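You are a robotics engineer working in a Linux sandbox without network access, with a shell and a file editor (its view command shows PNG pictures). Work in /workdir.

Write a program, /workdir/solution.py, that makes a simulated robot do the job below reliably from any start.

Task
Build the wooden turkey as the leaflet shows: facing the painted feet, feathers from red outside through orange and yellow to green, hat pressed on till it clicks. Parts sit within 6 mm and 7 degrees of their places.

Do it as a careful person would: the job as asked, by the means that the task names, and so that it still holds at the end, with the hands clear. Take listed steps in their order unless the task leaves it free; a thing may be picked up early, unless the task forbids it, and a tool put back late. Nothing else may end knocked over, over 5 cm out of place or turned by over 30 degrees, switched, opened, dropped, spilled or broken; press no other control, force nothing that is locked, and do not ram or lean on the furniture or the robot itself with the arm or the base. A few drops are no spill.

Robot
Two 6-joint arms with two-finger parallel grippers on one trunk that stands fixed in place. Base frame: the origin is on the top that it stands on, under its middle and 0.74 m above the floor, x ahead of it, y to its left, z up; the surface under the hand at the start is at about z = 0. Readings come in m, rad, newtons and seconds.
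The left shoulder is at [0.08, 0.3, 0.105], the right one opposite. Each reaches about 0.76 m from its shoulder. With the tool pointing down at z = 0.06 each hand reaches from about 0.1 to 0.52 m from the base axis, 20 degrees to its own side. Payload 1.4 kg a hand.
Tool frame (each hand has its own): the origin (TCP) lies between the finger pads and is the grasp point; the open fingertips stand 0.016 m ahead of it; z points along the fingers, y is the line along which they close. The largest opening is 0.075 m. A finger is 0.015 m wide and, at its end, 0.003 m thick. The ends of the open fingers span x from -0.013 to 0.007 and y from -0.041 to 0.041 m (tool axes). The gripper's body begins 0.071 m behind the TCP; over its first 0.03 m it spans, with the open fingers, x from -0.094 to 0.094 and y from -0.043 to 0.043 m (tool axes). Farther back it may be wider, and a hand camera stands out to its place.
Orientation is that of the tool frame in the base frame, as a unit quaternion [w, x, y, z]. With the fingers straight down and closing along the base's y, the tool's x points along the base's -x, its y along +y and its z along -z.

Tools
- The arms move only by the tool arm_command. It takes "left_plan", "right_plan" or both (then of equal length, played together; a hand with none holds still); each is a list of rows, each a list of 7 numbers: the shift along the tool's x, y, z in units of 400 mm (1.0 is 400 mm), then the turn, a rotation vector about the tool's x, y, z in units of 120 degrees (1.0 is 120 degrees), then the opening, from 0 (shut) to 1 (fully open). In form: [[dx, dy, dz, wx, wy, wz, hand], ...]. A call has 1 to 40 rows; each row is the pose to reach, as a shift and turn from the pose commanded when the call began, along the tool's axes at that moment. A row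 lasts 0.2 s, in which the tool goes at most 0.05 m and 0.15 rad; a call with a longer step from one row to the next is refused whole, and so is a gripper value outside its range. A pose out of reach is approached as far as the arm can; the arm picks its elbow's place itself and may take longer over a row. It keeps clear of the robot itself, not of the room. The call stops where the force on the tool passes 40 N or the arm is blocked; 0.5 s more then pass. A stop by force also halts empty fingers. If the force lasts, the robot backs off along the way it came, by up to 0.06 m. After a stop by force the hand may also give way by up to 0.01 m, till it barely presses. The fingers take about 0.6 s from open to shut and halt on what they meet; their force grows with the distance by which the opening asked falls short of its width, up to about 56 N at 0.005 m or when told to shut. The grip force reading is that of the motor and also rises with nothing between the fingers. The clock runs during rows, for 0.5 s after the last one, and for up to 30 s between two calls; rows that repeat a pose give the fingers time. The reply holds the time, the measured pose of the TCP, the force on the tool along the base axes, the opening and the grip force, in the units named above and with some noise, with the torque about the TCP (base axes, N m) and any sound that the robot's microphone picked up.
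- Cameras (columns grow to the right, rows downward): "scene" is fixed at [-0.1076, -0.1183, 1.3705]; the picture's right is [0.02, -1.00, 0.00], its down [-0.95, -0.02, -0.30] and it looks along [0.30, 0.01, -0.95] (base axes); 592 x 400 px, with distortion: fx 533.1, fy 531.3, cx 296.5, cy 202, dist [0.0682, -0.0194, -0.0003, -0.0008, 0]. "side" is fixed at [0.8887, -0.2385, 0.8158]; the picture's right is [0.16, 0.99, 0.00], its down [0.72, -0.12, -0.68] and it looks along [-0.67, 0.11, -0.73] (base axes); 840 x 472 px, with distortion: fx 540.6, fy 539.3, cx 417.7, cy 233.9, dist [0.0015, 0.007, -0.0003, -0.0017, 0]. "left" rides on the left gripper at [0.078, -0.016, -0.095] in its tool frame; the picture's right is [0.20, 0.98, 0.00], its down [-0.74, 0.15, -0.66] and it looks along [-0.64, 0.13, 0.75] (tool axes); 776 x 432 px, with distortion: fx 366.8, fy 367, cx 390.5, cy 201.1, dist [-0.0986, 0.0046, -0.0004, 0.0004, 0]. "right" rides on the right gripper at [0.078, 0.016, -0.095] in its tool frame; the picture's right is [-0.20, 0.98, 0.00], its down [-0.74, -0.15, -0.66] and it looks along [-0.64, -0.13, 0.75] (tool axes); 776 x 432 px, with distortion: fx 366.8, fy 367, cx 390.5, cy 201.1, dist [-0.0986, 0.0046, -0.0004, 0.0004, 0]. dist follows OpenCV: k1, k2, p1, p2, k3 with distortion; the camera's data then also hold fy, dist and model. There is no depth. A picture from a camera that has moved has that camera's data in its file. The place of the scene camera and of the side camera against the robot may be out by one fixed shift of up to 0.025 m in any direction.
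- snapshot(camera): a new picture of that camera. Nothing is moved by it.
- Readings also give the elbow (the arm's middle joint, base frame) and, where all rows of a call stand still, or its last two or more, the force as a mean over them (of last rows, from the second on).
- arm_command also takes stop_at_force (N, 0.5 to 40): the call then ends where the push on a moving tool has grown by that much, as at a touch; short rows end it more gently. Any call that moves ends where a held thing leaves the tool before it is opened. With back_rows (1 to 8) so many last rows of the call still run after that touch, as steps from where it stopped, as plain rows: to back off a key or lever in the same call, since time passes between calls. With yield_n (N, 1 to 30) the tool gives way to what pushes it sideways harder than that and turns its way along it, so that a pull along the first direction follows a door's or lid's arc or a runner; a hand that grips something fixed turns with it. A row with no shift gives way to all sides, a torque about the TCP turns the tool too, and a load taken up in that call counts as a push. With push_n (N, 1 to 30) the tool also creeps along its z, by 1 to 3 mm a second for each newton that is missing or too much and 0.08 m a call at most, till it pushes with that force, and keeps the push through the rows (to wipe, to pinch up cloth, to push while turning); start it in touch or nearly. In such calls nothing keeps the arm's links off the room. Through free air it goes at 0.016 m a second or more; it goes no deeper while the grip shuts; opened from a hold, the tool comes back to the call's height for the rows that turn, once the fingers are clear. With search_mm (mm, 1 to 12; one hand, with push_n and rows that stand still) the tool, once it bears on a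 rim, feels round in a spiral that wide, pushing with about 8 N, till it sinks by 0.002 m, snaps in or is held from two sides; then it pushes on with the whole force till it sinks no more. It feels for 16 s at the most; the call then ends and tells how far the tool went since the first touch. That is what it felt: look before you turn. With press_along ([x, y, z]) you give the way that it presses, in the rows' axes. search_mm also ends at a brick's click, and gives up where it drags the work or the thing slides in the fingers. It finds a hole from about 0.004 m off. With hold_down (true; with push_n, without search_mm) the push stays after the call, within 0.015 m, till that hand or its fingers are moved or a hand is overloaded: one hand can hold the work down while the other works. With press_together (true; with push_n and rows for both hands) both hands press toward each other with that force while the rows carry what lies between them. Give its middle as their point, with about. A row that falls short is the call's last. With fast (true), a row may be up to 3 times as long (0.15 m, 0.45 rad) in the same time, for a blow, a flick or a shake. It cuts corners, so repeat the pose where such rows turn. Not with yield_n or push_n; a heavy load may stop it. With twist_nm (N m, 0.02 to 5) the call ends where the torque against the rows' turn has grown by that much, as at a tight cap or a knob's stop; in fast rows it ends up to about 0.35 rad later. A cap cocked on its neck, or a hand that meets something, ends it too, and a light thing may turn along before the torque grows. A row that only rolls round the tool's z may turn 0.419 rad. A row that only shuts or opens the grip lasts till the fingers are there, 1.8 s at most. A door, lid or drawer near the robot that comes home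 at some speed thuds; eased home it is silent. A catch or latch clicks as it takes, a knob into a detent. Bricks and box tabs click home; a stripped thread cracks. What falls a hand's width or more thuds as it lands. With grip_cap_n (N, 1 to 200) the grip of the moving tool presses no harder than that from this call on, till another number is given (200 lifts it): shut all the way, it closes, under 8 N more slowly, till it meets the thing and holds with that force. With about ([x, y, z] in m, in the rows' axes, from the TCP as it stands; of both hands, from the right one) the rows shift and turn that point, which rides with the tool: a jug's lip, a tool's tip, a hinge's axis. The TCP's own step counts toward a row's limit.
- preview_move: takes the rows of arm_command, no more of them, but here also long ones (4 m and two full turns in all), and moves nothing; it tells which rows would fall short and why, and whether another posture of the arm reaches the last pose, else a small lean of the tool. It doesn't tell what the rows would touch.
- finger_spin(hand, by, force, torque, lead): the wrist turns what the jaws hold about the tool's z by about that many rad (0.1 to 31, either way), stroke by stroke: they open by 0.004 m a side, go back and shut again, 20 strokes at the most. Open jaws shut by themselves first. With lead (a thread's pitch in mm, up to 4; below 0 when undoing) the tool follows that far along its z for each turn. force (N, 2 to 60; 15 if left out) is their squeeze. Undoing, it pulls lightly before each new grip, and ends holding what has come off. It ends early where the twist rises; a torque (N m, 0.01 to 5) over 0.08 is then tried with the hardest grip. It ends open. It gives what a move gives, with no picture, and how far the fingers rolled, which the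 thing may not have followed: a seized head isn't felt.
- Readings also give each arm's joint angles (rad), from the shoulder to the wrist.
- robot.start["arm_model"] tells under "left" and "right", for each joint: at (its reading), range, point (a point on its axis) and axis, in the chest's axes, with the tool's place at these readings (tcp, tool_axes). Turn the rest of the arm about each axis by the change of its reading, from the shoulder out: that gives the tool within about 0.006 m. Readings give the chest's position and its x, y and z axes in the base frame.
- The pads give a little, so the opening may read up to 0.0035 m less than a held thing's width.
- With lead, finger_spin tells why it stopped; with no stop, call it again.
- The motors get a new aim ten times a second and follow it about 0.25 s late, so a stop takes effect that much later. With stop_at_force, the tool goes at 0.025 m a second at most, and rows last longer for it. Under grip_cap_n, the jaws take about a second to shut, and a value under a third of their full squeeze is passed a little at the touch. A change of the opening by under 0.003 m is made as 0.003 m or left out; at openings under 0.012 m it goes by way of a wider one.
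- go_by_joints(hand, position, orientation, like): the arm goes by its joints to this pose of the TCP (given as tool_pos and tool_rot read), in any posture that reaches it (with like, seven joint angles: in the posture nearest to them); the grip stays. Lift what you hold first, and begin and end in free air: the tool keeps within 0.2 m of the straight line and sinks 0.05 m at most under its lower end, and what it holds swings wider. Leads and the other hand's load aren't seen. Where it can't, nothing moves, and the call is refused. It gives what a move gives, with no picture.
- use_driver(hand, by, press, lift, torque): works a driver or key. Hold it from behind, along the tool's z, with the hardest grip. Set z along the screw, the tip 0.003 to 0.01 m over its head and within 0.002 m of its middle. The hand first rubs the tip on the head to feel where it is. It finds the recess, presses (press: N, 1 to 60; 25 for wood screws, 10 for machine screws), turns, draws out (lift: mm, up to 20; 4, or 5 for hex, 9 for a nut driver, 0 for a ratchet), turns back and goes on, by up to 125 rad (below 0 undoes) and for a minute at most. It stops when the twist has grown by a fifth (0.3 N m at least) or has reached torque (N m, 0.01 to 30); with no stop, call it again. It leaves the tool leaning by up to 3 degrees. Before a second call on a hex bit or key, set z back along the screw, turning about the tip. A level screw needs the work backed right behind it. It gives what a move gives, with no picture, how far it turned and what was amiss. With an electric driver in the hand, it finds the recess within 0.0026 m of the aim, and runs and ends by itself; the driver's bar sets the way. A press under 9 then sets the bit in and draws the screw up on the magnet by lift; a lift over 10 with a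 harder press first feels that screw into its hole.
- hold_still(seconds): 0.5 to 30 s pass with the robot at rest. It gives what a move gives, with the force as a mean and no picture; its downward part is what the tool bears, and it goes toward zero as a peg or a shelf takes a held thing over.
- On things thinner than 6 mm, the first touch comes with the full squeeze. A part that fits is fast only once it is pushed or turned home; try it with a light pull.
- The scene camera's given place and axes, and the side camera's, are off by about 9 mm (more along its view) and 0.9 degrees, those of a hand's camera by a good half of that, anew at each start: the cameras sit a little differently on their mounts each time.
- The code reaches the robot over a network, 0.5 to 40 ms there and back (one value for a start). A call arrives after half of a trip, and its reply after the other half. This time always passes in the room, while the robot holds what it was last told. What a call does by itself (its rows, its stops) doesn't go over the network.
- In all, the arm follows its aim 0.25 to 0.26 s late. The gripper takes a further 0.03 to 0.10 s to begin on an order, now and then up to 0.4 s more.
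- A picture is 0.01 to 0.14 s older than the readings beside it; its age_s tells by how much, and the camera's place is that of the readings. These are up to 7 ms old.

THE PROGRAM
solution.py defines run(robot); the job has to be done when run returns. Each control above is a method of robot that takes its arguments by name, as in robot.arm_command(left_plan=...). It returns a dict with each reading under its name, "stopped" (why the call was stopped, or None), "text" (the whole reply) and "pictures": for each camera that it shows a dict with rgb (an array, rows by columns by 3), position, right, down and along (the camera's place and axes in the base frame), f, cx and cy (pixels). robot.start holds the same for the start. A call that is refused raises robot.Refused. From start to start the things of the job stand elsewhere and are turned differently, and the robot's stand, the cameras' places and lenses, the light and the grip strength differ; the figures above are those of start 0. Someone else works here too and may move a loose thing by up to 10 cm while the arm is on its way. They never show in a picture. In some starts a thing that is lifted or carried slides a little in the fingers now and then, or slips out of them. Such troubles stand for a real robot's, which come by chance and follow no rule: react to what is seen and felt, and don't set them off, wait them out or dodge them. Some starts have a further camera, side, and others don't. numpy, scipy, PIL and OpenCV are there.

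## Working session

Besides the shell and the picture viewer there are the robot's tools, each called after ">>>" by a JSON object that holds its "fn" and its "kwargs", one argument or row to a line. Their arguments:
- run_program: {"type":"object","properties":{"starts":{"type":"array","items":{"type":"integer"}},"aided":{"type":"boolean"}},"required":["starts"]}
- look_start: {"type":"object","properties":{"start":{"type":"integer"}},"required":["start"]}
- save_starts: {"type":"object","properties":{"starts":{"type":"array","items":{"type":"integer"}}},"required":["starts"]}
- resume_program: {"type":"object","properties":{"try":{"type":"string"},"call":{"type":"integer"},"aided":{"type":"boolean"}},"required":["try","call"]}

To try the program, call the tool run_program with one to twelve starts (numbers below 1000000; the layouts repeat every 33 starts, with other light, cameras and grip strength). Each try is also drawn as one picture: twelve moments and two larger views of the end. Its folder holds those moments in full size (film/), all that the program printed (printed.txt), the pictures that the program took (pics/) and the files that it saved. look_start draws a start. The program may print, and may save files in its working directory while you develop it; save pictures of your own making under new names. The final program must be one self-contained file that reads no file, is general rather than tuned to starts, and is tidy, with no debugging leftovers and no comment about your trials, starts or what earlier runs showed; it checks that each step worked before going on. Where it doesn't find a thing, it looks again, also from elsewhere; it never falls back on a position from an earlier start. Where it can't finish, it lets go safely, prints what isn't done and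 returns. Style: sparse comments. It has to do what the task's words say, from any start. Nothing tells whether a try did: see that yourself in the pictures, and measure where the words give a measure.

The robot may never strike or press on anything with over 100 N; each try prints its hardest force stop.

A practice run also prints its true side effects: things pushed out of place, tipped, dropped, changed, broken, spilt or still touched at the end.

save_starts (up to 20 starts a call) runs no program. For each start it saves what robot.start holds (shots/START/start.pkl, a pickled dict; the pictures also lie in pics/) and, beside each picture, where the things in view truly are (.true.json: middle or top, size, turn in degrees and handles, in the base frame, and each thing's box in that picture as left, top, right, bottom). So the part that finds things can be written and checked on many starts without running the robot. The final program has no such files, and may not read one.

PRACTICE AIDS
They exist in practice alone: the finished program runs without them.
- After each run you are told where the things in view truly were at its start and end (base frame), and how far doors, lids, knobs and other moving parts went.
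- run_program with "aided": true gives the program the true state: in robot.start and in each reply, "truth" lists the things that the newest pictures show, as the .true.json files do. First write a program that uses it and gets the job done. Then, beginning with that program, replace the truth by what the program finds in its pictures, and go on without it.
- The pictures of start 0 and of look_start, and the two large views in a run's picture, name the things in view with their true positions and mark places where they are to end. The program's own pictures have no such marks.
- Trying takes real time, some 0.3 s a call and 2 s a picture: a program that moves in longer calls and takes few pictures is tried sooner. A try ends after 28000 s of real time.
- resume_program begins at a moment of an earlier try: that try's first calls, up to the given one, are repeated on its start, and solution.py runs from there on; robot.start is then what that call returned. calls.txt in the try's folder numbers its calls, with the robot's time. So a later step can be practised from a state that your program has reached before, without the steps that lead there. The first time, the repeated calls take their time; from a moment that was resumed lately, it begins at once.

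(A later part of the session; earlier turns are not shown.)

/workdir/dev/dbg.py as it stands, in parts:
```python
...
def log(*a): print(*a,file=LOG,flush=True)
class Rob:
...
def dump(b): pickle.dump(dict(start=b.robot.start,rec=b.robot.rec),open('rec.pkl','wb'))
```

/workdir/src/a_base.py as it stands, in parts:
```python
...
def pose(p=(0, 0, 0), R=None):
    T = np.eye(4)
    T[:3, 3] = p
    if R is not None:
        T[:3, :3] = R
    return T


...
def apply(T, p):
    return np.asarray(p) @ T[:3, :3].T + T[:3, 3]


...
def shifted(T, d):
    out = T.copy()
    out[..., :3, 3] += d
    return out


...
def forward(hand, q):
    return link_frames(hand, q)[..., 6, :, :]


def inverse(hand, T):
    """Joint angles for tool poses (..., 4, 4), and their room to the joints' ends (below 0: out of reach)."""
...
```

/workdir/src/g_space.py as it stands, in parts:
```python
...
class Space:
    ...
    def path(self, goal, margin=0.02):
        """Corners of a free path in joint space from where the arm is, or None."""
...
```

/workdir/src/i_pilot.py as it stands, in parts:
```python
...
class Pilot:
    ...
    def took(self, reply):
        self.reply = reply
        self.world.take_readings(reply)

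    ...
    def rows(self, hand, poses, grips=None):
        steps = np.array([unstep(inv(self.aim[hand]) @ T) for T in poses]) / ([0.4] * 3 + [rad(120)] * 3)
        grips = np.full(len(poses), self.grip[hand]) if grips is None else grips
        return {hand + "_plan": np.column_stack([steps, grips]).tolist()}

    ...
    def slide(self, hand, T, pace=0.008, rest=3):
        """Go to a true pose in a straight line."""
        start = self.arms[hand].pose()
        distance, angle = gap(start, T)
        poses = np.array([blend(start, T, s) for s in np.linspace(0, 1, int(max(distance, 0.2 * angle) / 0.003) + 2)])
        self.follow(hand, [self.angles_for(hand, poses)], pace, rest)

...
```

```bash
cd /workdir; cat src/i_pilot.py src/j_job.py solution.py dev/dbg.py dev/dv.py dev/tr_.py dev/p1.py dev/p2.py
```

```text
from h_plan import *

# ---------------------------------------------------------------- moving and looking

FRICTION = np.array([7, 17, 15, 13, 13, 10]) / 1000


class Mishap(Exception):
    """A step did not work and has to be planned anew."""


class Pilot:
    """Moves the arms and keeps the world up to date."""

    def __init__(self, robot):
        self.robot, self.world = robot, World(robot.start)
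        self.arms, self.reply = self.world.arms, robot.start
        self.aim = dict.fromkeys(HANDS)
        self.grip = {hand: min(1.0, arm.width / OPENING) for hand, arm in self.arms.items()}
        self.lead = {hand: np.array([-FRICTION, FRICTION]) for hand in HANDS}

    def look(self, camera, only=None):
        view = self.world.view_of(camera, self.robot.snapshot(camera=camera)["pictures"][camera])
        self.seen = self.world.observe(view, only)
        return view

    def took(self, reply):
        self.reply = reply
        self.world.take_readings(reply)

    def know_aim(self, hand):
        """Rows count from the commanded pose, which stops and presses change: set it anew."""
        if self.aim[hand] is None:
            T = forward(hand, self.arms[hand].q)
            self.took(self.robot.go_by_joints(hand=hand, position=T[:3, 3].tolist(),
                                              orientation=np.roll(Rotation.from_matrix(T[:3, :3]).as_quat(), 1).tolist()))
            self.aim[hand] = T

    def rows(self, hand, poses, grips=None):
        steps = np.array([unstep(inv(self.aim[hand]) @ T) for T in poses]) / ([0.4] * 3 + [rad(120)] * 3)
        grips = np.full(len(poses), self.grip[hand]) if grips is None else grips
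        return {hand + "_plan": np.column_stack([steps, grips]).tolist()}

    def send(self, hand, poses, grips=None, **options):
        """Command these poses, one a row. Raises Mishap where the robot would refuse them or was stopped."""
        for i in range(0, len(poses), 40):
            rows = self.rows(hand, poses[i:i + 40], grips if grips is None else grips[i:i + 40])
            if "every row is in reach" not in self.robot.preview_move(**rows)["text"]:
                raise Mishap(f"the {hand} arm cannot follow the way planned")
            self.took(self.robot.arm_command(**rows, **options))
            self.aim[hand], self.grip[hand] = poses[i:i + 40][-1], rows[hand + "_plan"][-1][6]
            if self.reply["stopped"]:
                self.aim[hand] = None
                raise Mishap(f"the {hand} arm was stopped: {self.reply['stopped']}")

    def commands(self, hand, Q):
        """Joint commands for a run of true angles, ahead of them by each joint's friction."""
        arm = self.arms[hand]
        load = arm.held.kind.mass if arm.held else 0
        torques = np.array([gravity_torques(F, load) for F in link_frames(hand, Q)])
        ahead = np.vstack([Q[1:], Q[-1:]])
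        way, anchor, out = np.zeros(6), arm.angles(), []
        for q, following, torque in zip(Q, ahead, torques):
            moves = np.abs(following - anchor) > 0.002
            way, anchor = np.where(moves, np.sign(following - anchor), way), np.where(moves, following, anchor)
            lead = np.where(way == 0, self.lead[hand].mean(0), self.lead[hand][(way > 0).astype(int), range(6)])
            out.append(q - arm.bend(torque) - arm.slack_after(way, torque) + lead)
        return np.clip(out, Q_LOW + 0.003, Q_HIGH - 0.003), way

    def paced(self, hand, commands, pace):
        """Poses along a run of joint commands, at most pace apart."""
        poses = forward(hand, np.concatenate([np.linspace(a, b, 6)[1:] for a, b in zip(
            [inverse(hand, self.aim[hand])[0], *commands], commands)]))
        out, last = [], self.aim[hand]
        for T, following in zip(poses, poses[1:]):
            distance, angle = gap(last, following)
            if distance > pace or angle > min(0.14, 4.5 * pace):
                out.append(last := T)
        return out + [poses[-1]]

    def follow(self, hand, legs, pace, rest=3):
        """Go along runs of true joint angles, pausing between them."""
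        self.know_aim(hand)
        arm, begin = self.arms[hand], self.aim[hand]
        commands, way = self.commands(hand, np.concatenate(legs))
        poses = []
        for leg in np.split(commands, np.cumsum([len(leg) for leg in legs])[:-1]):
            poses += self.paced(hand, leg, pace)
            poses.append(poses[-1])
            self.aim[hand] = poses[-1]
        self.aim[hand], before = begin, arm.q
        self.send(hand, poses + [poses[-1]] * (rest - 1))
        lag = commands[-1] - arm.q
        for j in np.flatnonzero((np.abs(legs[-1][-1] - legs[-1][0]) > 0.02) & (np.abs(arm.q - before) > 0.02)):
            lead = self.lead[hand][int(way[j] > 0)]
            lead[j] += 0.2 * np.clip(lag[j] - lead[j], -0.008, 0.008)

    def travel(self, hand, goal):
        """Go to true joint angles through free space."""
        for margin in (0.022, 0.012):
            corners = Space(self.world, hand).path(goal, margin)
            if corners:
                return self.follow(hand, [between(a, b, 0.008) for a, b in zip(corners, corners[1:])], 1.7 * margin)
        raise Mishap(f"no free way for the {hand} arm")

    def angles_for(self, hand, T):
        q, room = self.arms[hand].solve(T)
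        if np.min(room) < -0.04:
            raise Mishap(f"a pose is out of the {hand} arm's reach")
        return q

    def slide(self, hand, T, pace=0.008, rest=3):
        """Go to a true pose in a straight line."""
        start = self.arms[hand].pose()
        distance, angle = gap(start, T)
        poses = np.array([blend(start, T, s) for s in np.linspace(0, 1, int(max(distance, 0.2 * angle) / 0.003) + 2)])
        self.follow(hand, [self.angles_for(hand, poses)], pace, rest)

    def set_fingers(self, hand, width):
        self.know_aim(hand)
        grip = float(np.clip(width / OPENING, 0, 1))
        if abs(grip - self.grip[hand]) > 0.01:
            self.send(hand, [self.aim[hand]] * 3, np.full(3, grip))

    def park(self, hand):
        if sweep(self.arms[hand].angles() - PARKED) > 0.05:
            self.travel(hand, PARKED)

    def viewpoint(self, hand, target, near, far, merit=None):
        """True joint angles from which the hand's camera sees a point, best by merit(sight lines), or None."""
        world, arm, rng, count = self.world, self.arms[hand], self.world.rng, 4000
        sight = unit(rng.normal(size=(count, 3)))
        sight[:, 2] = -np.abs(sight[:, 2])
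        distance = rng.uniform(near, far, count)
        ray = unit(np.column_stack([rng.uniform(-0.35, 0.35, count), rng.uniform(-0.3, -0.12, count), np.ones(count)]))
        axes = []
        for z, y in ((sight, rng.normal(size=(count, 3))), (ray, Y)):
            x = unit(np.cross(y, z))
            axes.append(np.stack([x, np.cross(z, x), z], -1))
        C = np.tile(np.eye(4), (count, 1, 1))
        C[:, :3, :3], C[:, :3, 3] = axes[0] @ np.swapaxes(axes[1], 1, 2), target - sight * distance[:, None]
        Q, room = arm.solve(C @ inv(world.cameras[hand].local))
        cost = distance / near + 0.7 * sweep(Q - arm.angles()) - (merit(sight) if merit else -sight[:, 2])
        order = [k for k in np.argsort(cost) if room[k] > 0.1][:120]
        if not order:
            return None
        free = Space(world, hand).at(Q[order]) > 0.022
        solids = [(s, T) for s, T in world.scene(hand, C=np.eye(4)) if not any(s is own and np.allclose(T, U) for own, U in arm.shapes())]
        for k in np.array(order)[free]:
            to_camera = inv(C[k])
            P = apply(to_camera, target + np.vstack([np.eye(3), -np.eye(3)]) * 0.008)
            if (cast(P / P[:, 2:], [(s, to_camera @ T) for s, T in solids])[0] > P[:, 2] - 0.03).all():
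                return Q[k]
        return None
from i_pilot import *

# ---------------------------------------------------------------- the job


def other_hand(hand):
    return HANDS[hand == "left"]


class Builder(Pilot):
    def __init__(self, robot):
        super().__init__(robot)
        self.fixed_cameras = [name for name in self.world.cameras if name not in HANDS]

    def search_view(self, camera):
        view = self.look(camera)
        for thing in self.world.things:
            if thing.found and thing.misses >= 1 and thing.sightings < 2:
                thing.found = False
        Finder(self.world, view).find_missing()

    def survey(self):
        world = self.world
        for hand, arm in self.arms.items():
            raised = arm.angles() - 0.55 * np.eye(6)[1]
            self.follow(hand, [between(arm.angles(), raised), between(raised, PARKED)], 0.035)
        for camera in self.fixed_cameras:
            self.search_view(camera)
        for hand in HANDS:
            shoulder = FOOT[hand] * [1, 1, 0]
            holder = min((t for t in world.things[1:3] if t.found), key=lambda t: np.linalg.norm(t.middle() - shoulder))
            for target in (holder, world.things[0]):
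                q = self.viewpoint(hand, target.middle(), 0.3, 0.45)
                if q is not None:
                    self.travel(hand, q)
                    self.search_view(hand)
            self.park(hand)

    def site_of(self, thing):
        return Site(thing, thing.pose(), thing.parent is not None)

    def close_on(self, thing, hold):
        """Shut the fingers on a part and hang it on that hand."""
        hand, arm, world = hold.hand, self.arms[hold.hand], self.world
        self.set_fingers(hand, 0)
        if abs(arm.width - hold.grasp.width + 0.0015) > 0.0035:
            raise Mishap(f"the fingers shut to {arm.width * 1000:.0f} mm on the {thing.name}")
        holder = thing.parent
        thing.rebase(arm, hold.turn)
        arm.held, arm.grasp = thing, hold.grasp
        A = adjoint(inv(thing.local))
        thing.loosen(A @ spread(np.array([0.4, 2.5, 0.4]), np.array([2.5, 0.8, 2.5])) @ A.T)
        self.centre_in_hand(arm)

    def centre_in_hand(self, arm):
        """A gripped part lies midway between the pads and square to them."""
        thing, G = arm.held, arm.grasp.pose
        off = unstep(thing.local @ G)
        square = step(off * [1, 0, 1, 0, 1, 0]) @ inv(G)
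        lean = 0.3 if abs(G[1, 1]) > 0.9 and thing.name != "hat" else 3.0
        A = adjoint(thing.local)
        H = A.T @ np.diag([0, 1 / 0.0002 ** 2, 0, 1 / rad(lean) ** 2, 0, 1 / rad(lean) ** 2]) @ A
        self.world.belief.update(arm, thing, square, H)

    def reach_for(self, thing, hold):
        """From the standoff to the grasp, by the hand's own camera."""
        hand = hold.hand
        for share in (1, 0.4, 0):
            if share < 1:
                self.slide(hand, shifted(hold.tool(thing.pose()), hold.back * share))
            self.look(hand)
            if self.seen[thing] is False:
                raise Mishap(f"the {thing.name} is not where it was")
        if gap(self.arms[hand].pose(), hold.tool(thing.pose()))[0] > 0.002:
            self.slide(hand, hold.tool(thing.pose()))

    def pick(self, thing, hold):
        hand, arm = hold.hand, self.arms[hold.hand]
        self.park(other_hand(hand))
        self.set_fingers(hand, hold.opening)
        self.travel(hand, self.angles_for(hand, shifted(hold.tool(thing.pose()), hold.back)))
        self.reach_for(thing, hold)
        site = self.site_of(thing)
        self.close_on(thing, hold)
        self.slide(hand, shifted(arm.pose(), site.axis * site.rise))
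        self.look(hand)
import sys; sys.path.insert(0,'/workdir/dev')
from dbg import *
def run(robot):
    b=Dbg(Rob(robot)); w=b.world
    try:
        b.survey(); report(b,robot.start['truth'])
        name,owner,so=build_steps(w)[0]; t=w.named(name)[0]
        r=Router(w,t,Site(t,owner.pose()@so,True,True)); h,c=r.first_hold(b.site_of(t))
        b.pick(t,h); arm=b.arms[h.hand]; end=r.ends[h.hand][h.grasp]
        def goal(up): return owner.pose()@so@pose(Z*up)@end.turn@inv(t.local)
        def where(): 
            e=unstep(inv(owner.pose()@so@end.turn)@t.pose()); log('part in socket',e[:3]*1000,np.degrees(e[3:]),'sd',np.sqrt(np.diag(w.belief.doubt(owner,t)))*1000,'cmd-q',(inverse(h.hand,b.aim[h.hand])[0]-arm.q)*1000 if b.aim[h.hand] is not None else '',b.reply[h.hand+'_wrist_force'])
        b.travel(h.hand,b.angles_for(h.hand,goal(0.028))); where(); b.look(h.hand); where()
        for up in (0.018,0.018,0.018):
            b.slide(h.hand,goal(up)); where(); b.look(h.hand); where()
        b.save('hover')
        rep=b.robot.arm_command(**b.rows(h.hand,[b.aim[h.hand]]*5),push_n=8,search_mm=4); b.took(rep); log(rep['text']); b.aim[h.hand]=None; where(); b.look(h.hand); where()
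        b.know_aim(h.hand); where()
        b.set_fingers(h.hand,end.opening); t.rebase(owner,end.turn); arm.held=None; t.loosen(t.play())
        b.slide(h.hand,shifted(arm.pose(),end.back)); b.look(h.hand); log(unstep(inv(so)@t.local)*1000)
        log(b.lead)
    except Exception: log(traceback.format_exc()); b.save('err')
    dump(b); log('time',time.time()-b.robot.t0,b.robot.spent)
"""dev-only wrappers: logging, overlays, recording"""
import sys; sys.path.insert(0,'/workdir/src'); sys.path.insert(0,'/workdir/dev')
from j_job import *
import pickle,time,os,traceback
from dv import overlay,compare,tname
np.set_printoptions(precision=1,suppress=True,linewidth=200)
LOG=open('log.txt','a')
def log(*a): print(*a,file=LOG,flush=True)
class Rob:
    def __init__(s,robot): s.r=robot; s.start=robot.start; s.Refused=robot.Refused; s.n=0; s.rec=[]; s.t0=time.time(); s.spent=0
    def __getattr__(s,name):
        f=getattr(s.r,name)
        def call(**kw):
            t=time.time(); out=f(**kw); s.n+=1; s.spent+=time.time()-t
            if name=='preview_move':
                if 'every row' not in out['text']: log('  PREVIEW',out['text'][:400])
            elif name!='snapshot':
                if out['stopped'] or 'sound' in out['text'] or any(k in kw for k in('push_n','stop_at_force')): log('  REPLY',s.n,out['stopped'],'|',' / '.join(l for l in out['text'].split('\n') if not l.startswith(('left_','right_','chest','t:')))[:600])
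            if name!='preview_move': s.rec.append((s.n,name,kw,out))
            return out
        return call
class Dbg(Builder):
    pics=True
    def look(s,camera,only=None):
        v=super().look(camera,only); n=s.robot.n
        log(f'  look {n} {camera}',' '.join(f"{t.name}{'+' if r else '-' if r is False else '?'}{s.world.last[t]}" for t,r in s.seen.items() if s.world.last.get(t)))
        if s.pics: cv2.imwrite(f'v{n:04d}_{camera}.jpg',overlay(s.world,v,1.5),[1,88])
        return v
    def save(s,tag):
        r=s.robot; s.robot=None; pickle.dump(s,open(f'state_{tag}.pkl','wb')); s.robot=r; log('saved',tag,'call',r.n)
_track=World.track; _fit=World.fit
def fit(s,view,thing,extra=0):
    f=_fit(s,view,thing,extra)
    if not hasattr(s,'last'): s.last={}
    if f.size>=10: s.last[thing]=s.last.get(thing,'')+f'({f.support:.2f},{f.size:.0f},s{f.stray:.0f},x{f.surprise:.0f})'
    return f
def track(s,view,thing):
    if not hasattr(s,'last'): s.last={}
    s.last[thing]=''; return _track(s,view,thing)
World.fit=fit; World.track=track
def report(b,truth):
    out,W=compare(b.world,truth)
    log('missing',[t.name for t in b.world.things if not t.found],' '.join(f'{t.name}{e[0]}{e[1]:.1f},{e[2]:.1f}' for t,e in out.items()))
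def dump(b): pickle.dump(dict(start=b.robot.start,rec=b.robot.rec),open('rec.pkl','wb'))
import sys; sys.path.insert(0,'/workdir/src'); sys.path.insert(0,'/workdir/dev')
from f_find import *
import pickle,time
from mont import mont
np.set_printoptions(precision=1,suppress=True,linewidth=190)
NAMES={'turkey stand':'stand','tail block':'tail','turkey body':'body','turkey wing':'wing','turkey head':'head','turkey hat':'hat','feather holder':'quiver','parts holder':'rack','turkey leaflet':'leaflet'}
def tname(t): return NAMES.get(t['name'],t['name'].split()[0])
def overlay(world,view,scale=2,robot=False):
    im=cv2.resize(view.rgb[...,::-1].astype(np.uint8),None,fx=scale,fy=scale,interpolation=cv2.INTER_CUBIC)
    for t in world.things:
        if not t.found: continue
        T=inv(world.cameras[view.name].pose())@t.pose()
        o=Outline(view,t.shape,T,world.scene(view.name))
        if not len(o): continue
        o.support(T); good=(np.abs(o.residuals(T)[0])<1.2)&(o.quality>0.2)
        for p,g,v in zip((o.pixels(T)+0.5)*scale-0.5,good,o.vague): cv2.circle(im,tuple(np.rint(p*8).astype(int)),7,((255,255,0) if v else (0,255,0)) if g else (255,0,255),-1,cv2.LINE_AA,3)
    if robot:
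        for s,T in world.scene(view.name):
            if any(s is t.shape for t in world.things): continue
            for so in s.solids:
                for a,b,_,_ in so.edges():
                    P=apply(T,np.linspace(a,b,6))
                    if P[:,2].min()>0.03: cv2.polylines(im,[np.rint(view.pixel(P)*scale).astype(np.int32)],False,(0,200,255),1,cv2.LINE_AA)
    return im
def compare(world,truth):
    """errors of the found things after a rigid plane alignment"""
    pairs=[]
    for t in world.things:
        c=[u for u in truth if tname(u)==t.name]
        if t.found and c:
            u=min(c,key=lambda u:np.linalg.norm(t.middle()-u['centre']))
            if np.linalg.norm(t.middle()-u['centre'])<0.07 or len(c)==len(world.named(t.name)): pairs.append((t,u))
    A=np.array([t.middle()[:2] for t,u in pairs]); B=np.array([u['centre'][:2] for t,u in pairs]); k=np.linalg.norm(A-B-np.median(A-B,0),axis=1)<0.02
    a,b=A[k]-A[k].mean(0),B[k]-B[k].mean(0); th=math.atan2((a[:,0]*b[:,1]-a[:,1]*b[:,0]).sum(),(a*b).sum())
    W=pose([*B[k].mean(0),0],rot(Z*th))@pose([*-A[k].mean(0),0]); out={}
    for t,u in pairs:
        T=W@t.pose(); yaw=math.degrees(math.atan2(T[1,0],T[0,0])); per=360/len(t.kind.turns)
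        out[t]=((apply(T,t.shape.middle)-u['centre'])*1000,(yaw-u['yaw']+per/2)%per-per/2 if t.name!='hat' else 0,math.degrees(math.acos(min(1,T[2,2])))-u['tilt'])
    return out,W
import json,os,pickle,numpy as np
ss=sorted(int(s) for s in os.listdir('../shots'))
def things(s):
    best=[]
    for c in ['scene','side','left','right']:
        f=f'../shots/{s}/pics/000_{c}.true.json'
        if not os.path.exists(f): continue
        for t in json.load(open(f))['things']:
            if not any(b['name']==t['name'] and b['centre']==t['centre'] for b in best): best.append(t)
    return best
if __name__=='__main__':
  for n in ['turkey stand','turkey body','turkey head','turkey hat','parts holder','feather holder']:
    print(n)
    print(' | '.join(f"{s}:{t['centre'][0]:.2f},{t['centre'][1]:.2f},{t['centre'][2]:.3f} y{t['yaw']:.0f} t{t['tilt']}" for s in ss for t in things(s) if t['name']==n))
  print(set((t['name'],tuple(t['size'])) for s in ss for t in things(s)))
from dv import *
from h_plan import *
import tr_
def true_world(s):
    S=pickle.load(open(f'../shots/{s}/start.pkl','rb')); w=World(S); T=tr_.things(s)
    for u in T:
        t=[t for t in w.named(tname(u)) if not t.found][0]
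        R=rot(Z*rad(u['yaw']))
        if u['tilt']>30: R=R@rot(X*rad(-90 if t.name=='head' and u['tilt']>88 else u['tilt']))
        t.reset(None,pose(u['centre'],R)@pose(-t.shape.middle),spread(1,1)); t.found=True
    if not w.named('rack')[0].found:
        t=w.named('rack')[0]; t.reset(None,w.named('tail')[0].pose()@inv(at(-40,75,26)),spread(1,1)); t.found=True
    if not w.named('quiver')[0].found:
        t=w.named('quiver')[0]; g=w.named('green')[0].pose(); t.reset(None,g@inv(at(-54,-42,21)),spread(1,1)); t.found=True
    if not w.named('leaflet')[0].found:
        t=w.named('leaflet')[0]; c=w.named('stand')[0].middle(); t.reset(None,pose([max(0.6,c[0]+0.27),c[1],0],rot(-Z*rad(90))),spread(1,1)); t.found=True
    for h,a in w.arms.items(): a.read(forward(h,PARKED))
    return w
if __name__=='__main__':
  for s in map(int,sys.argv[1:]) if len(sys.argv)>1 else tr_.ss:
    w=true_world(s); st=w.named('stand')[0].pose(); t0=time.time(); line=f'{s:2d} ({st[0,3]:.2f},{st[1,3]:.2f},{math.degrees(math.atan2(st[1,0],st[0,0])):.0f})'
    for name,owner,so in build_steps(w):
        t=[t for t in w.named(name) if not t.placed][0]
        r=Router(w,t,Site(t,owner.pose()@so,True,True)); h,c=r.first_hold(Site(t,t.pose(),name not in('body','head','hat')))
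        if h is None: line+=f' {name[:2]}:NONE({len(r.ends["left"])},{len(r.ends["right"])})'
        else:
            d=h.grasp in r.ends[h.hand] and abs(c-(h.cost+r.ends[h.hand][h.grasp].cost-h.grasp.cost))<1e-6
            line+=f' {name[:2]}:{h.hand[0].upper()}{"" if d else ">"}{"e" if abs(h.grasp.pose[1,1])<0.5 else ""}{c:.1f}'
        t.reset(owner,so,t.play()); t.placed=True
    print(line,f'{time.time()-t0:.0f}s',flush=True)
from p1 import *
def why(w,hand,Q,width,thing):
    sp=Space(w,hand,True,[thing]); out=[]
    sh=slackened(sp.arm.shapes(Q[None]) if 0 else arm_shapes(hand,sp.arm.frames(Q[None]),width))
    nm=['tip','tip','mid','mid','root','root','palm','cam','l1','l2','l3']; on=['table','pole','foot2','wallL','wallR','back']+[t.name for t in sp.things]
    for a,m in zip(nm,sh):
        for b,o in zip(on,sp.obstacles()):
            c=clearance([m],[o],0.012)[0]
            if c<0.006: out.append(f'{a}-{b} {c*1000:.0f}')
    return out,round(sp.of_arm(Q[None],width)[0]*1000)
if __name__=='__main__':
    s,k=int(sys.argv[1]),int(sys.argv[2]); w=true_world(s)
    for i,(name,owner,so) in enumerate(build_steps(w)):
        t=[t for t in w.named(name) if not t.placed][0]
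        if i==k: break
        t.reset(owner,so,t.play()); t.placed=True
    site=Site(t,owner.pose()@so,True,True) if len(sys.argv)<4 else Site(t,t.pose(),name not in('body','head','hat'))
    for hand in HANDS:
        L=[]
        for g in t.kind.grasps:
            for j,tu in enumerate(t.kind.turns):
                T=site.pose@tu@g.pose; (q,r),(q2,r2)=w.arms[hand].solve(T),w.arms[hand].solve(shifted(T,site.axis*site.rise))
                L.append((min(r,r2),g,j,q,q2))
        L.sort(key=lambda l:-l[0])
        for r,g,j,q,q2 in L[:12]:
            if r>-0.1: print(hand,'room %.2f'%r,g.pose[:3,3]*1000,'z',(g.pose[:3,2]*10).round(),'w',g.width,j,q2,why(w,hand,q,g.width,t))
```

```bash
cd /workdir; ls runs; ls runs/013_start0; cat runs/013_start0/log.txt | cut -c1-600; cat dev/mont.py
```

```text
003_start12
004_start0
005_start16
005_start4
006_start16
007_start16
008_start0
009_start0
009_start5
010_start5
011_start0
012_start0
013_start0
calls.txt
film
film.png
log.txt
pics
printed.txt
rec.pkl
solution.py
state_hover.pkl
v0007_scene.jpg
v0008_side.jpg
v0011_left.jpg
v0014_left.jpg
v0019_right.jpg
v0022_right.jpg
v0029_right.jpg
v0032_right.jpg
v0035_right.jpg
v0040_right.jpg
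v0043_right.jpg
v0046_right.jpg
v0049_right.jpg
v0052_right.jpg
v0054_right.jpg
v0060_right.jpg
  look 7 scene 
  look 8 side stand+(0.98,190,s10,x1) rack+(0.93,166,s2,x2) quiver+(1.00,111,s1,x1) tail+(0.93,98,s1,x0) wing?(0.54,48,s1,x1)(0.53,47,s1,x0) head-(0.40,64,s1,x9)(0.45,66,s3,x5) hat+(1.00,42,s0,x0) green+(0.93,60,s1,x1) red+(0.99,59,s1,x2) orange+(1.00,69,s1,x2) yellow+(0.97,63,s1,x0) red+(0.98,56,s1,x0) orange+(1.00,56,s1,x0) yellow+(0.96,70,s1,x1)
  look 11 left quiver+(0.69,181,s24,x2)(0.69,180,s25,x1) green+(0.96,86,s2,x0) red+(0.96,166,s1,x1) orange+(0.93,62,s1,x0) yellow+(0.97,48,s1,x2) red+(0.98,17,s1,x0) orange+(0.94,56,s2,x0) yellow+(0.96,137,s1,x1)
  look 14 left stand+(0.99,293,s8,x1) quiver+(0.98,86,s1,x1) hat+(0.95,101,s1,x1) orange+(1.00,22,s0,x1)
  look 19 right stand+(0.90,57,s28,x2) rack+(0.37,107,s6,x8)(0.97,116,s9,x9) tail+(0.92,113,s1,x0) body+(0.08,141,s4,x0)(0.94,89,s16,x8) wing+(0.65,21,s1,x0)(0.65,21,s3,x0)
  look 22 right stand+(0.54,313,s9,x12)(0.98,314,s11,x13) hat+(0.12,82,s2,x0)(0.99,104,s9,x8)
missing ['head'] stand[-14.8   0.8   0.1]2.2,0.1 rack[-1.   4.1 -0.1]2.5,0.1 quiver[ 0.9 -2.  -0. ]2.0,0.1 tail[-2.   7.1 -0.3]2.5,0.4 body[-4.4 -5.2  0. ]2.9,0.3 wing[ 1.9 -0.1 -0.5]2.9,0.8 wing[-3.5  0.7 -0.3]2.4,0.6 hat[-12.9  -6.5  -0.2]0.0,0.1 green[-1.5 -1.6 -0.2]2.1,-0.4 red[ 1.6 -0.4 -0.2]1.9,0.2 orange[-0.5  0.6 -0.2]1.1,0.4 yellow[ 2.7 -1.5 -0.1]3.6,0.2 red[-0.7 -2.8 -0. ]0.9,0.2 orange[ 1.5 -3.7 -0. ]1.4,0.1 yellow[ 0.6 -0.4 -0.2]0.9,0.3
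  look 29 right rack+(0.78,158,s3,x9)(0.85,154,s10,x1) tail+(0.87,107,s1,x3) body+(0.77,160,s1,x2)(0.78,160,s8,x0) wing+(0.68,126,s1,x3)(0.68,118,s2,x1) wing+(0.70,208,s1,x2)(0.69,208,s4,x0)
  look 32 right rack+(0.84,137,s2,x1) tail+(0.74,118,s1,x2)(0.74,118,s7,x1) body+(0.76,136,s1,x0)(0.77,136,s11,x0) wing+(0.69,180,s0,x1)(0.70,180,s2,x0) wing+(0.75,206,s1,x1)(0.76,206,s5,x0)
  look 35 right rack+(0.83,135,s2,x0) tail?(0.53,146,s1,x1)(0.52,146,s8,x0) body+(0.67,88,s1,x1)(0.66,89,s13,x1) wing+(0.71,195,s0,x1)(0.71,195,s2,x0) wing+(0.77,204,s1,x0)(0.76,204,s5,x0)
  look 40 right rack+(0.76,119,s2,x1)(0.77,119,s11,x2) tail+(0.57,136,s2,x4)(0.57,133,s11,x1) body+(0.79,134,s1,x1)(0.80,134,s12,x0) wing+(0.74,183,s0,x1)(0.75,183,s2,x0) wing+(0.76,216,s0,x0)(0.76,216,s5,x0)
part in socket [-5.6 -4.4 22.5] [-0.7  1.4  0.1] sd [1.9 2.1 1.9 9.2 9.  7.5] cmd-q [ 11.9 -16.2   2.2 -21.5  -1.6  -8.7] [2.3, 1.6, -1.0]
  look 43 right stand+(0.96,205,s5,x9) rack+(1.00,192,s1,x2) tail+(0.59,164,s1,x3)(0.61,159,s11,x1) wing+(0.76,181,s1,x0)(0.77,181,s4,x0)
part in socket [-8.  -4.  19.5] [-1.4  1.5  0.3] sd [0.4 0.3 0.3 3.  3.5 4.3] cmd-q [ 10.7 -14.4   2.5 -24.   -2.7  -8.8] [2.3, 1.6, -1.0]
part in socket [-3.6 -4.  14.8] [-0.8  0.7  0.1] sd [0.7 0.7 0.5 3.8 4.  4.7] cmd-q [ -6.9 -15.7   6.9 -24.5   1.4  -7.8] [1.4, 3.3, -1.2]
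  look 46 right stand+(0.93,209,s2,x5) rack+(1.00,190,s1,x0) tail+(0.61,163,s1,x1)(0.60,158,s11,x0) wing+(0.71,145,s0,x0)(0.71,145,s4,x0)
part in socket [-4.1 -3.8 15. ] [-0.8  0.6  0.2] sd [0.3 0.3 0.2 2.6 2.8 3.6] cmd-q [ -7.7 -12.7   4.8 -25.4   0.5  -7.5] [1.4, 3.3, -1.2]
part in socket [-3.3 -3.2 13.9] [-0.7  0.7  0.2] sd [0.4 0.4 0.3 2.7 2.9 3.7] cmd-q [ -8.   15.3 -27.5 -20.1   1.5   2.3] [-2.0, -0.8, -1.0]
  look 49 right stand+(0.89,211,s1,x2) rack+(1.00,190,s0,x1) tail+(0.61,163,s1,x1)(0.62,161,s11,x0) wing+(0.71,144,s0,x0)(0.72,144,s4,x0)
part in socket [-3.5 -3.8 14.7] [-0.8  0.6  0.1] sd [0.3 0.3 0.2 2.3 2.4 3.3] cmd-q [ -8.5  17.5 -27.  -23.3   0.1   1.2] [-2.0, -0.8, -1.0]
part in socket [-3.  -2.9 14.5] [-0.8  0.6  0.2] sd [0.3 0.3 0.2 2.4 2.5 3.4] cmd-q [ -5.1  -2.1 -24.4 -21.9 -12.6   0.2] [-1.0, -0.1, -2.3]
  look 52 right stand+(0.90,197,s1,x1) rack+(1.00,190,s0,x1) tail+(0.60,162,s1,x0)(0.60,160,s10,x0) wing+(0.72,141,s0,x0)(0.72,141,s4,x0)
part in socket [-3.3 -3.6 14.9] [-0.8  0.6  0.1] sd [0.3 0.3 0.2 2.1 2.1 3. ] cmd-q [ -5.6   0.6 -24.7 -23.8 -13.5   0.1] [-1.0, -0.1, -2.3]
saved hover call 52
  REPLY 53 None | right joints allow a turn about the tool's z of: [1.396, -2.967] / the right tool went since the first touch: [-0.0004, 0.0006, -0.0007]
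t: 88.0
left_tool_pos: [0.2458, 0.302, 0.2731]
left_tool_rot: [0.416, -0.014, 0.909, 0.005]
left_wrist_force: [-0.2, -0.5, -0.1]
left_mean force: [0.32, -0.1, 0.46]
left_torque: [-0.04, -0.04, 0.01]
left_gripper_width: 0.0749
left_gripper_force: 0.1
left_joint angles: [0.005, -0.744, 0.0, 1.847, 1.182, 1.595, 0.024]
left_elbow: [-0.099, 0.3011, 0.2988]
right_tool_pos: [0.3111, -0.1412, 0.0857]
right_tool_rot: [0.248, 0.048, 0.967, 0.012]
right_wrist_force: [-8.4, -2.4, 5.6]
right_mean force: [-5.99, -0.98, 6.08]
right_torque: [-0.09, -0.29, 0.01]
right_gripper_width: 0.0234
right_gripper_force: 56.1
right_joint angles: [0.635, -0.143, 0.0, 2.138, 0.73, 1.861, 0.674]
right_elbow: [0.0459, -0.31, 0.3661]
right joints allow a turn about the tool's z of: [1.396, -2.967]
the right tool went since the first touch: [-0.0004, 0.0006, -0.0007]
chest position: [-0.0, -0.0, 0.105]
chest axes: [[1.0, 0.0, 0.0001], [0.0, 1.0, 0.0], [-0.0001, 0.0, 1.0]]
part in socket [2.2 0.1 0.7] [-1.   2.3  0.2] sd [0.7 0.8 0.5 3.4 3.2 4. ] cmd-q  [-8.4, -2.4, 5.6]
  look 54 right stand+(0.89,245,s2,x6) rack+(0.98,194,s1,x1) tail+(0.58,162,s1,x3)(0.69,151,s10,x0) wing?(0.45,66,s0,x1)(0.45,66,s4,x0)
part in socket [1.5 0.2 1.7] [-1.   2.2  0.4] sd [0.3 0.2 0.2 2.  2.1 2.8] cmd-q  [-8.4, -2.4, 5.6]
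part in socket [1.2 0.5 1.8] [-1.   2.4  0.4] sd [0.3 0.3 0.2 2.1 2.2 2.9] cmd-q [-2.5 -1.8  2.6 -2.8  2.2 -1.6] [-0.2, 0.1, 1.5]
  look 60 right stand+(0.98,170,s2,x6) rack+(1.00,194,s1,x3) tail+(0.74,133,s4,x40)(0.75,132,s7,x18) wing+(0.77,115,s0,x1)(0.83,115,s3,x0)
[-0.3 -0.3  0.4  1.7 -6.2  4.2]
{'left': array([[-0., -0., -0., -0., -0., -0.],
       [ 0.,  0.,  0.,  0.,  0.,  0.]]), 'right': array([[-0., -0., -0., -0., -0., -0.],
       [ 0.,  0.,  0.,  0.,  0.,  0.]])}
time 102.00897145271301 90.2218587398529
import cv2, numpy as np, sys, glob
def mont(files, cols, scale=1.0, labels=None):
    ims=[cv2.imread(f) if isinstance(f,str) else f for f in files]
    ims=[cv2.resize(i,None,fx=scale,fy=scale,interpolation=cv2.INTER_CUBIC if scale>1 else cv2.INTER_AREA) for i in ims]
    h=max(i.shape[0] for i in ims); w=max(i.shape[1] for i in ims)
    rows=(len(ims)+cols-1)//cols
    out=np.zeros((rows*h,cols*w,3),np.uint8)
    for k,i in enumerate(ims):
        r,c=divmod(k,cols); out[r*h:r*h+i.shape[0],c*w:c*w+i.shape[1]]=i
        if labels: cv2.putText(out,str(labels[k]),(c*w+4,r*h+18),0,0.6,(0,255,255),2)
    return out
```

View /workdir/start0/pics/000_side.png

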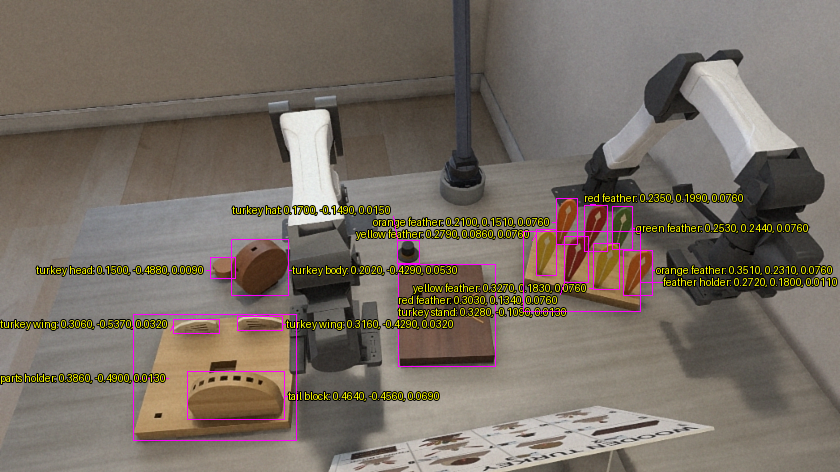

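View /workdir/runs/013_start0/v0052_right.jpg

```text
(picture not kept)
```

View /workdir/runs/013_start0/v0032_right.jpg

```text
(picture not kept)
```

```bash
cd /workdir; cat > solution.py <<'EOF'
import sys; sys.path.insert(0,'/workdir/dev')
from dbg import *
def run(robot):
    b=pickle.load(open('/workdir/runs/013_start0/state_hover.pkl','rb')); b.robot=Rob(robot); w=b.world
    h='right'; arm=b.arms[h]; data=[]
    def go(cmds,rest=3):
        poses=[forward(h,c) for c in cmds]; poses+= [poses[-1]]*rest
        b.took(b.robot.arm_command(**b.rows(h,poses))); b.aim[h]=poses[-1]
        data.append((cmds[-1],arm.q.copy(),b.reply[h+'_mean force'],b.reply[h+'_wrist_force'],b.reply[h+'_torque'],b.reply[h+'_joint angles']))
    try:
        b.slide(h,shifted(arm.pose(),Z*0.025))
        T=forward(h,arm.q); qe=arm.q.copy(); tip=apply(arm.held.local,[0,0,-0.014])
        for n,wind,rest in ((2,0.012,3),(4,0.012,3),(8,0.012,3),(4,0.0,3),(4,0.02,6)):
            qf=inverse(h,shifted(T,Z*0.012))[0]; way=np.sign(qe-qf); qf=qe-way*np.maximum(abs(qe-qf),wind)
            lead=way*FRICTION+[0,0,0,-0.01,0,0]; mid=np.array([0,0,0,-0.01,0,0])
            log('n',n,'wind',wind,(qe-qf)*1000)
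            for k in range(6):
                go([qf+mid-way*FRICTION]*3+list(np.linspace(qf+lead,qe+lead,n+1)[1:]),rest)
                e=apply(forward(h,arm.q),tip)-apply(T,tip)
                log('  q err',(arm.q-qe)*1000,'tip',e*1000,'lead',lead*1000)
                if k<3: lead=lead+(qe-arm.q)*(1 if k==0 else 0.6)
        # slow ramps
        for j in range(6):
            c=arm.q+mid; go([c]); q0=arm.q.copy(); out=[]
            for d in list(range(6,34,3)):
                c2=c.copy(); c2[j]+=d/1000; go([c2],1); out.append((arm.q-q0)[j]*1000)
            log('ramp',j,np.array(out))
            c2=c.copy(); c2[j]-=FRICTION[j]; go([c2])
    except Exception: log(traceback.format_exc())
    pickle.dump(data,open('data.pkl','wb')); log('time',time.time()-b.robot.t0,b.robot.spent,b.robot.n,b.reply['t'])
EOF
```

```text
(no output)
```

>>> {"fn": "resume_program", "kwargs": {
  "try": "013_start0",
  "call": 52
}}

```text
start 0: the program ran to its end; ended at 155 s after 34 calls; force stops 0; side effects: tk tail is still touched; picture: runs/014_start0/film.png
truly, at the start (base frame, m): turkey stand middle [0.328, -0.109, 0.013], turned 173.0 degrees; tail block middle [0.464, -0.456, 0.069], turned -95.0 degrees; turkey body middle [0.202, -0.429, 0.053], turned 127.0 degrees; turkey wing middle [0.316, -0.429, 0.032], turned 85.0 degrees; turkey wing middle [0.306, -0.537, 0.032], turned -95.0 degrees; turkey head middle [0.15, -0.488, 0.009], turned 29.0 degrees; red feather middle [0.235, 0.199, 0.076], turned -117.0 degrees; orange feather middle [0.351, 0.231, 0.076], turned -117.0 degrees; yellow feather middle [0.279, 0.086, 0.076], turned -117.0 degrees; green feather middle [0.253, 0.244, 0.076], turned -117.0 degrees; yellow feather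 middle [0.327, 0.183, 0.076], turned -117.0 degrees; orange feather middle [0.21, 0.151, 0.076], turned -117.0 degrees; red feather middle [0.303, 0.134, 0.076], turned -117.0 degrees; turkey hat middle [0.17, -0.149, 0.015], turned 123.0 degrees; feather holder middle [0.272, 0.18, 0.011], turned -117.0 degrees; parts holder middle [0.386, -0.49, 0.013], turned -95.0 degrees
truly, at the end (base frame, m): turkey stand middle [0.328, -0.109, 0.013], turned 173.0 degrees; tail block middle [0.314, -0.158, 0.105], turned -8.0 degrees; turkey body middle [0.202, -0.429, 0.053], turned 127.0 degrees; turkey wing middle [0.316, -0.429, 0.032], turned 85.0 degrees; turkey wing middle [0.306, -0.537, 0.032], turned -95.0 degrees; turkey head middle [0.15, -0.488, 0.009], turned 29.0 degrees; red feather middle [0.235, 0.199, 0.076], turned -117.0 degrees; orange feather middle [0.351, 0.231, 0.076], turned -117.0 degrees; yellow feather middle [0.279, 0.086, 0.076], turned -117.0 degrees; green feather middle [0.253, 0.244, 0.076], turned -117.0 degrees; yellow feather middle [0.327, 0.183, 0.076], turned -117.0 degrees; orange feather middle [0.21, 0.151, 0.076], turned -117.0 degrees; red feather middle [0.303, 0.134, 0.076], turned -117.0 degrees; turkey hat middle [0.17, -0.149, 0.015], turned 123.0 degrees; feather holder middle [0.272, 0.18, 0.011], turned -117.0 degrees; turkey leaflet middle [0.643, -0.107, 0.133], turned -89.0 degrees
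```

```bash
cd /workdir; cat runs/$(ls runs | tail -1)/log.txt
```

```text
n 2 wind 0.012 [ 12.   12.   47.  -47.7   0.  -12. ]
  q err [ 1.8 12.6  0.4  5.2 -1.1  0.7] tip [-2.3 -0.8 -4. ] lead [  7.  17.  15. -23.   0. -10.]
  q err [-3.3  2.2 -4.3 -0.2  0.3 -1.6] tip [ 1.5 -0.2  0.8] lead [  5.2   4.4  14.6 -28.2   1.1 -10.7]
  q err [-0.2 -4.5  3.   3.4 -0.8  2.4] tip [-1.4 -0.8 -0. ] lead [  7.1   3.1  17.1 -28.1   1.   -9.8]
  q err [-0.7 -3.1  5.7 -3.5 -1.1 -4.7] tip [-0.5 -0.6 -0.8] lead [  7.2   5.8  15.4 -30.1   1.5 -11.2]
  q err [ -5.9  -2.6   0.9  -2.3  -2.  -10.2] tip [ 1.  -1.4  0.5] lead [  7.2   5.8  15.4 -30.1   1.5 -11.2]
  q err [-2.3  1.8 -3.5  1.9  0.2 -4.4] tip [ 0.7 -0.6  0.5] lead [  7.2   5.8  15.4 -30.1   1.5 -11.2]
n 4 wind 0.012 [ 12.   12.   47.  -47.7   0.  -12. ]
  q err [ 1.6  7.2  4.1  1.4 -0.9  3.8] tip [-2.  -0.5 -3.4] lead [  7.  17.  15. -23.   0. -10.]
  q err [-1.9  2.4  4.7 -2.2 -1.1 -5.1] tip [-0.6 -1.2 -2.1] lead [  5.4   9.8  10.9 -24.4   0.9 -13.8]
  q err [-1.2  4.  -3.5 -0.5 -0.1  0.9] tip [1.  0.4 0.1] lead [  6.5   8.4   8.1 -23.1   1.5 -10.7]
  q err [-1.6 -3.2  2.5  0.5 -0.2  0.5] tip [-0.4 -0.8  0. ] lead [  7.3   5.9  10.2 -22.8   1.6 -11.3]
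  q err [-4.3 -3.4  0.6 -0.4 -0.9  1.6] tip [ 0.6 -0.7  0.7] lead [  7.3   5.9  10.2 -22.8   1.6 -11.3]
  q err [ 4.1 -3.  -0.6  2.  -1.8  2.2] tip [-1.1  1.4  0.8] lead [  7.3   5.9  10.2 -22.8   1.6 -11.3]
n 8 wind 0.012 [ 12.   12.   47.  -47.7   0.  -12. ]
  q err [-0.6  6.6  9.6 -2.5 -3.6  0.2] tip [-2.5 -1.1 -4.9] lead [  7.  17.  15. -23.   0. -10.]
  q err [ 0.9  7.1 -9.7  7.8 -0.7  1.9] tip [0.  0.7 0.6] lead [  7.6  10.4   5.4 -20.5   3.6 -10.2]
  q err [ 0.4 -0.  -0.3 -3.6 -1.8  0.1] tip [0.6 1.2 0.3] lead [  7.    6.2  11.2 -25.2   4.  -11.3]
  q err [ 0.3  3.3  0.3 -0.6  0.5  0.7] tip [-0.  -0.  -0.9] lead [  6.8   6.2  11.4 -23.    5.1 -11.3]
  q err [-0.6 -1.3  6.  -3.3 -1.4 -0.1] tip [-0.7 -0.4 -1.4] lead [  6.8   6.2  11.4 -23.    5.1 -11.3]
  q err [ 2.4 -3.   2.1 -0.3 -1.4 -1.6] tip [-0.9  0.5  0.1] lead [  6.8   6.2  11.4 -23.    5.1 -11.3]
n 4 wind 0.0 [  0.    0.7  47.  -47.7   0.   -0. ]
  q err [ 1.4  8.5  5.3  0.2 -3.2  0. ] tip [-2.4 -0.4 -4.2] lead [  7.  17.  15. -23.   0. -10.]
  q err [ 1.8 -1.5  1.9 -0.2  0.3 -0.3] tip [-0.6  0.1 -0.2] lead [  5.6   8.5   9.7 -23.2   3.2 -10. ]
  q err [ 0.8  3.  -5.7  4.4 -1.9 -2.7] tip [-0.2  0.6  0.7] lead [  4.5   9.4   8.5 -23.    3.   -9.9]
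  q err [ 2.2  2.7 -5.4  4.7 -0.7  0.6] tip [-0.3  0.8  0.7] lead [  4.    7.6  12.  -25.7   4.2  -8.2]
  q err [ 0.8  4.3 -0.   0.8 -0.8  1.8] tip [-0.6  0.2 -1.3] lead [  4.    7.6  12.  -25.7   4.2  -8.2]
  q err [ 1.1 -1.8  3.8 -4.4 -3.1 -0.7] tip [-0.4  1.  -0.5] lead [  4.    7.6  12.  -25.7   4.2  -8.2]
n 4 wind 0.02 [ 20.   20.   47.  -47.7   0.  -20. ]
  q err [ 2.4 10.2  4.7  3.5 -0.9  1.3] tip [-2.9 -1.1 -4.6] lead [  7.  17.  15. -23.   0. -10.]
  q err [ 1.3 -3.5  2.6 -3.6 -2.5  3.2] tip [-0.2  1.3  0.3] lead [  4.6   6.8  10.3 -26.5   0.9 -11.3]
  q err [-0.8  0.5  3.1 -3.6  0.1  1.3] tip [ 0.2 -0.1 -0.9] lead [  3.9   8.9   8.8 -24.3   2.4 -13.2]
  q err [-1.6 -3.7  5.8 -7.   0.1 -2.5] tip [ 0.7 -0.3 -0.3] lead [  4.4   8.6   6.9 -22.1   2.4 -13.9]
  q err [-4.2 -0.6  0.8 -3.4 -0.9 -6.6] tip [ 1.1 -0.8  0.1] lead [  4.4   8.6   6.9 -22.1   2.4 -13.9]
  q err [ 2.3  3.8 -5.9  4.1 -0.6  0.7] tip [-0.1  1.   0.6] lead [  4.4   8.6   6.9 -22.1   2.4 -13.9]
Traceback (most recent call last):
  File "solution.py", line 26, in run
    c2=c.copy(); c2[j]+=d/1000; go([c2],1); out.append((arm.q-q0)[j]*1000)
                                ~~^^^^^^^^
  File "solution.py", line 9, in go
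    data.append((cmds[-1],arm.q.copy(),b.reply[h+'_mean force'],b.reply[h+'_wrist_force'],b.reply[h+'_torque'],b.reply[h+'_joint angles']))
                                       ~~~~~~~^^^^^^^^^^^^^^^^^
KeyError: 'right_mean force'

time 81.70705056190491 81.60011315345764 34 155.5
```

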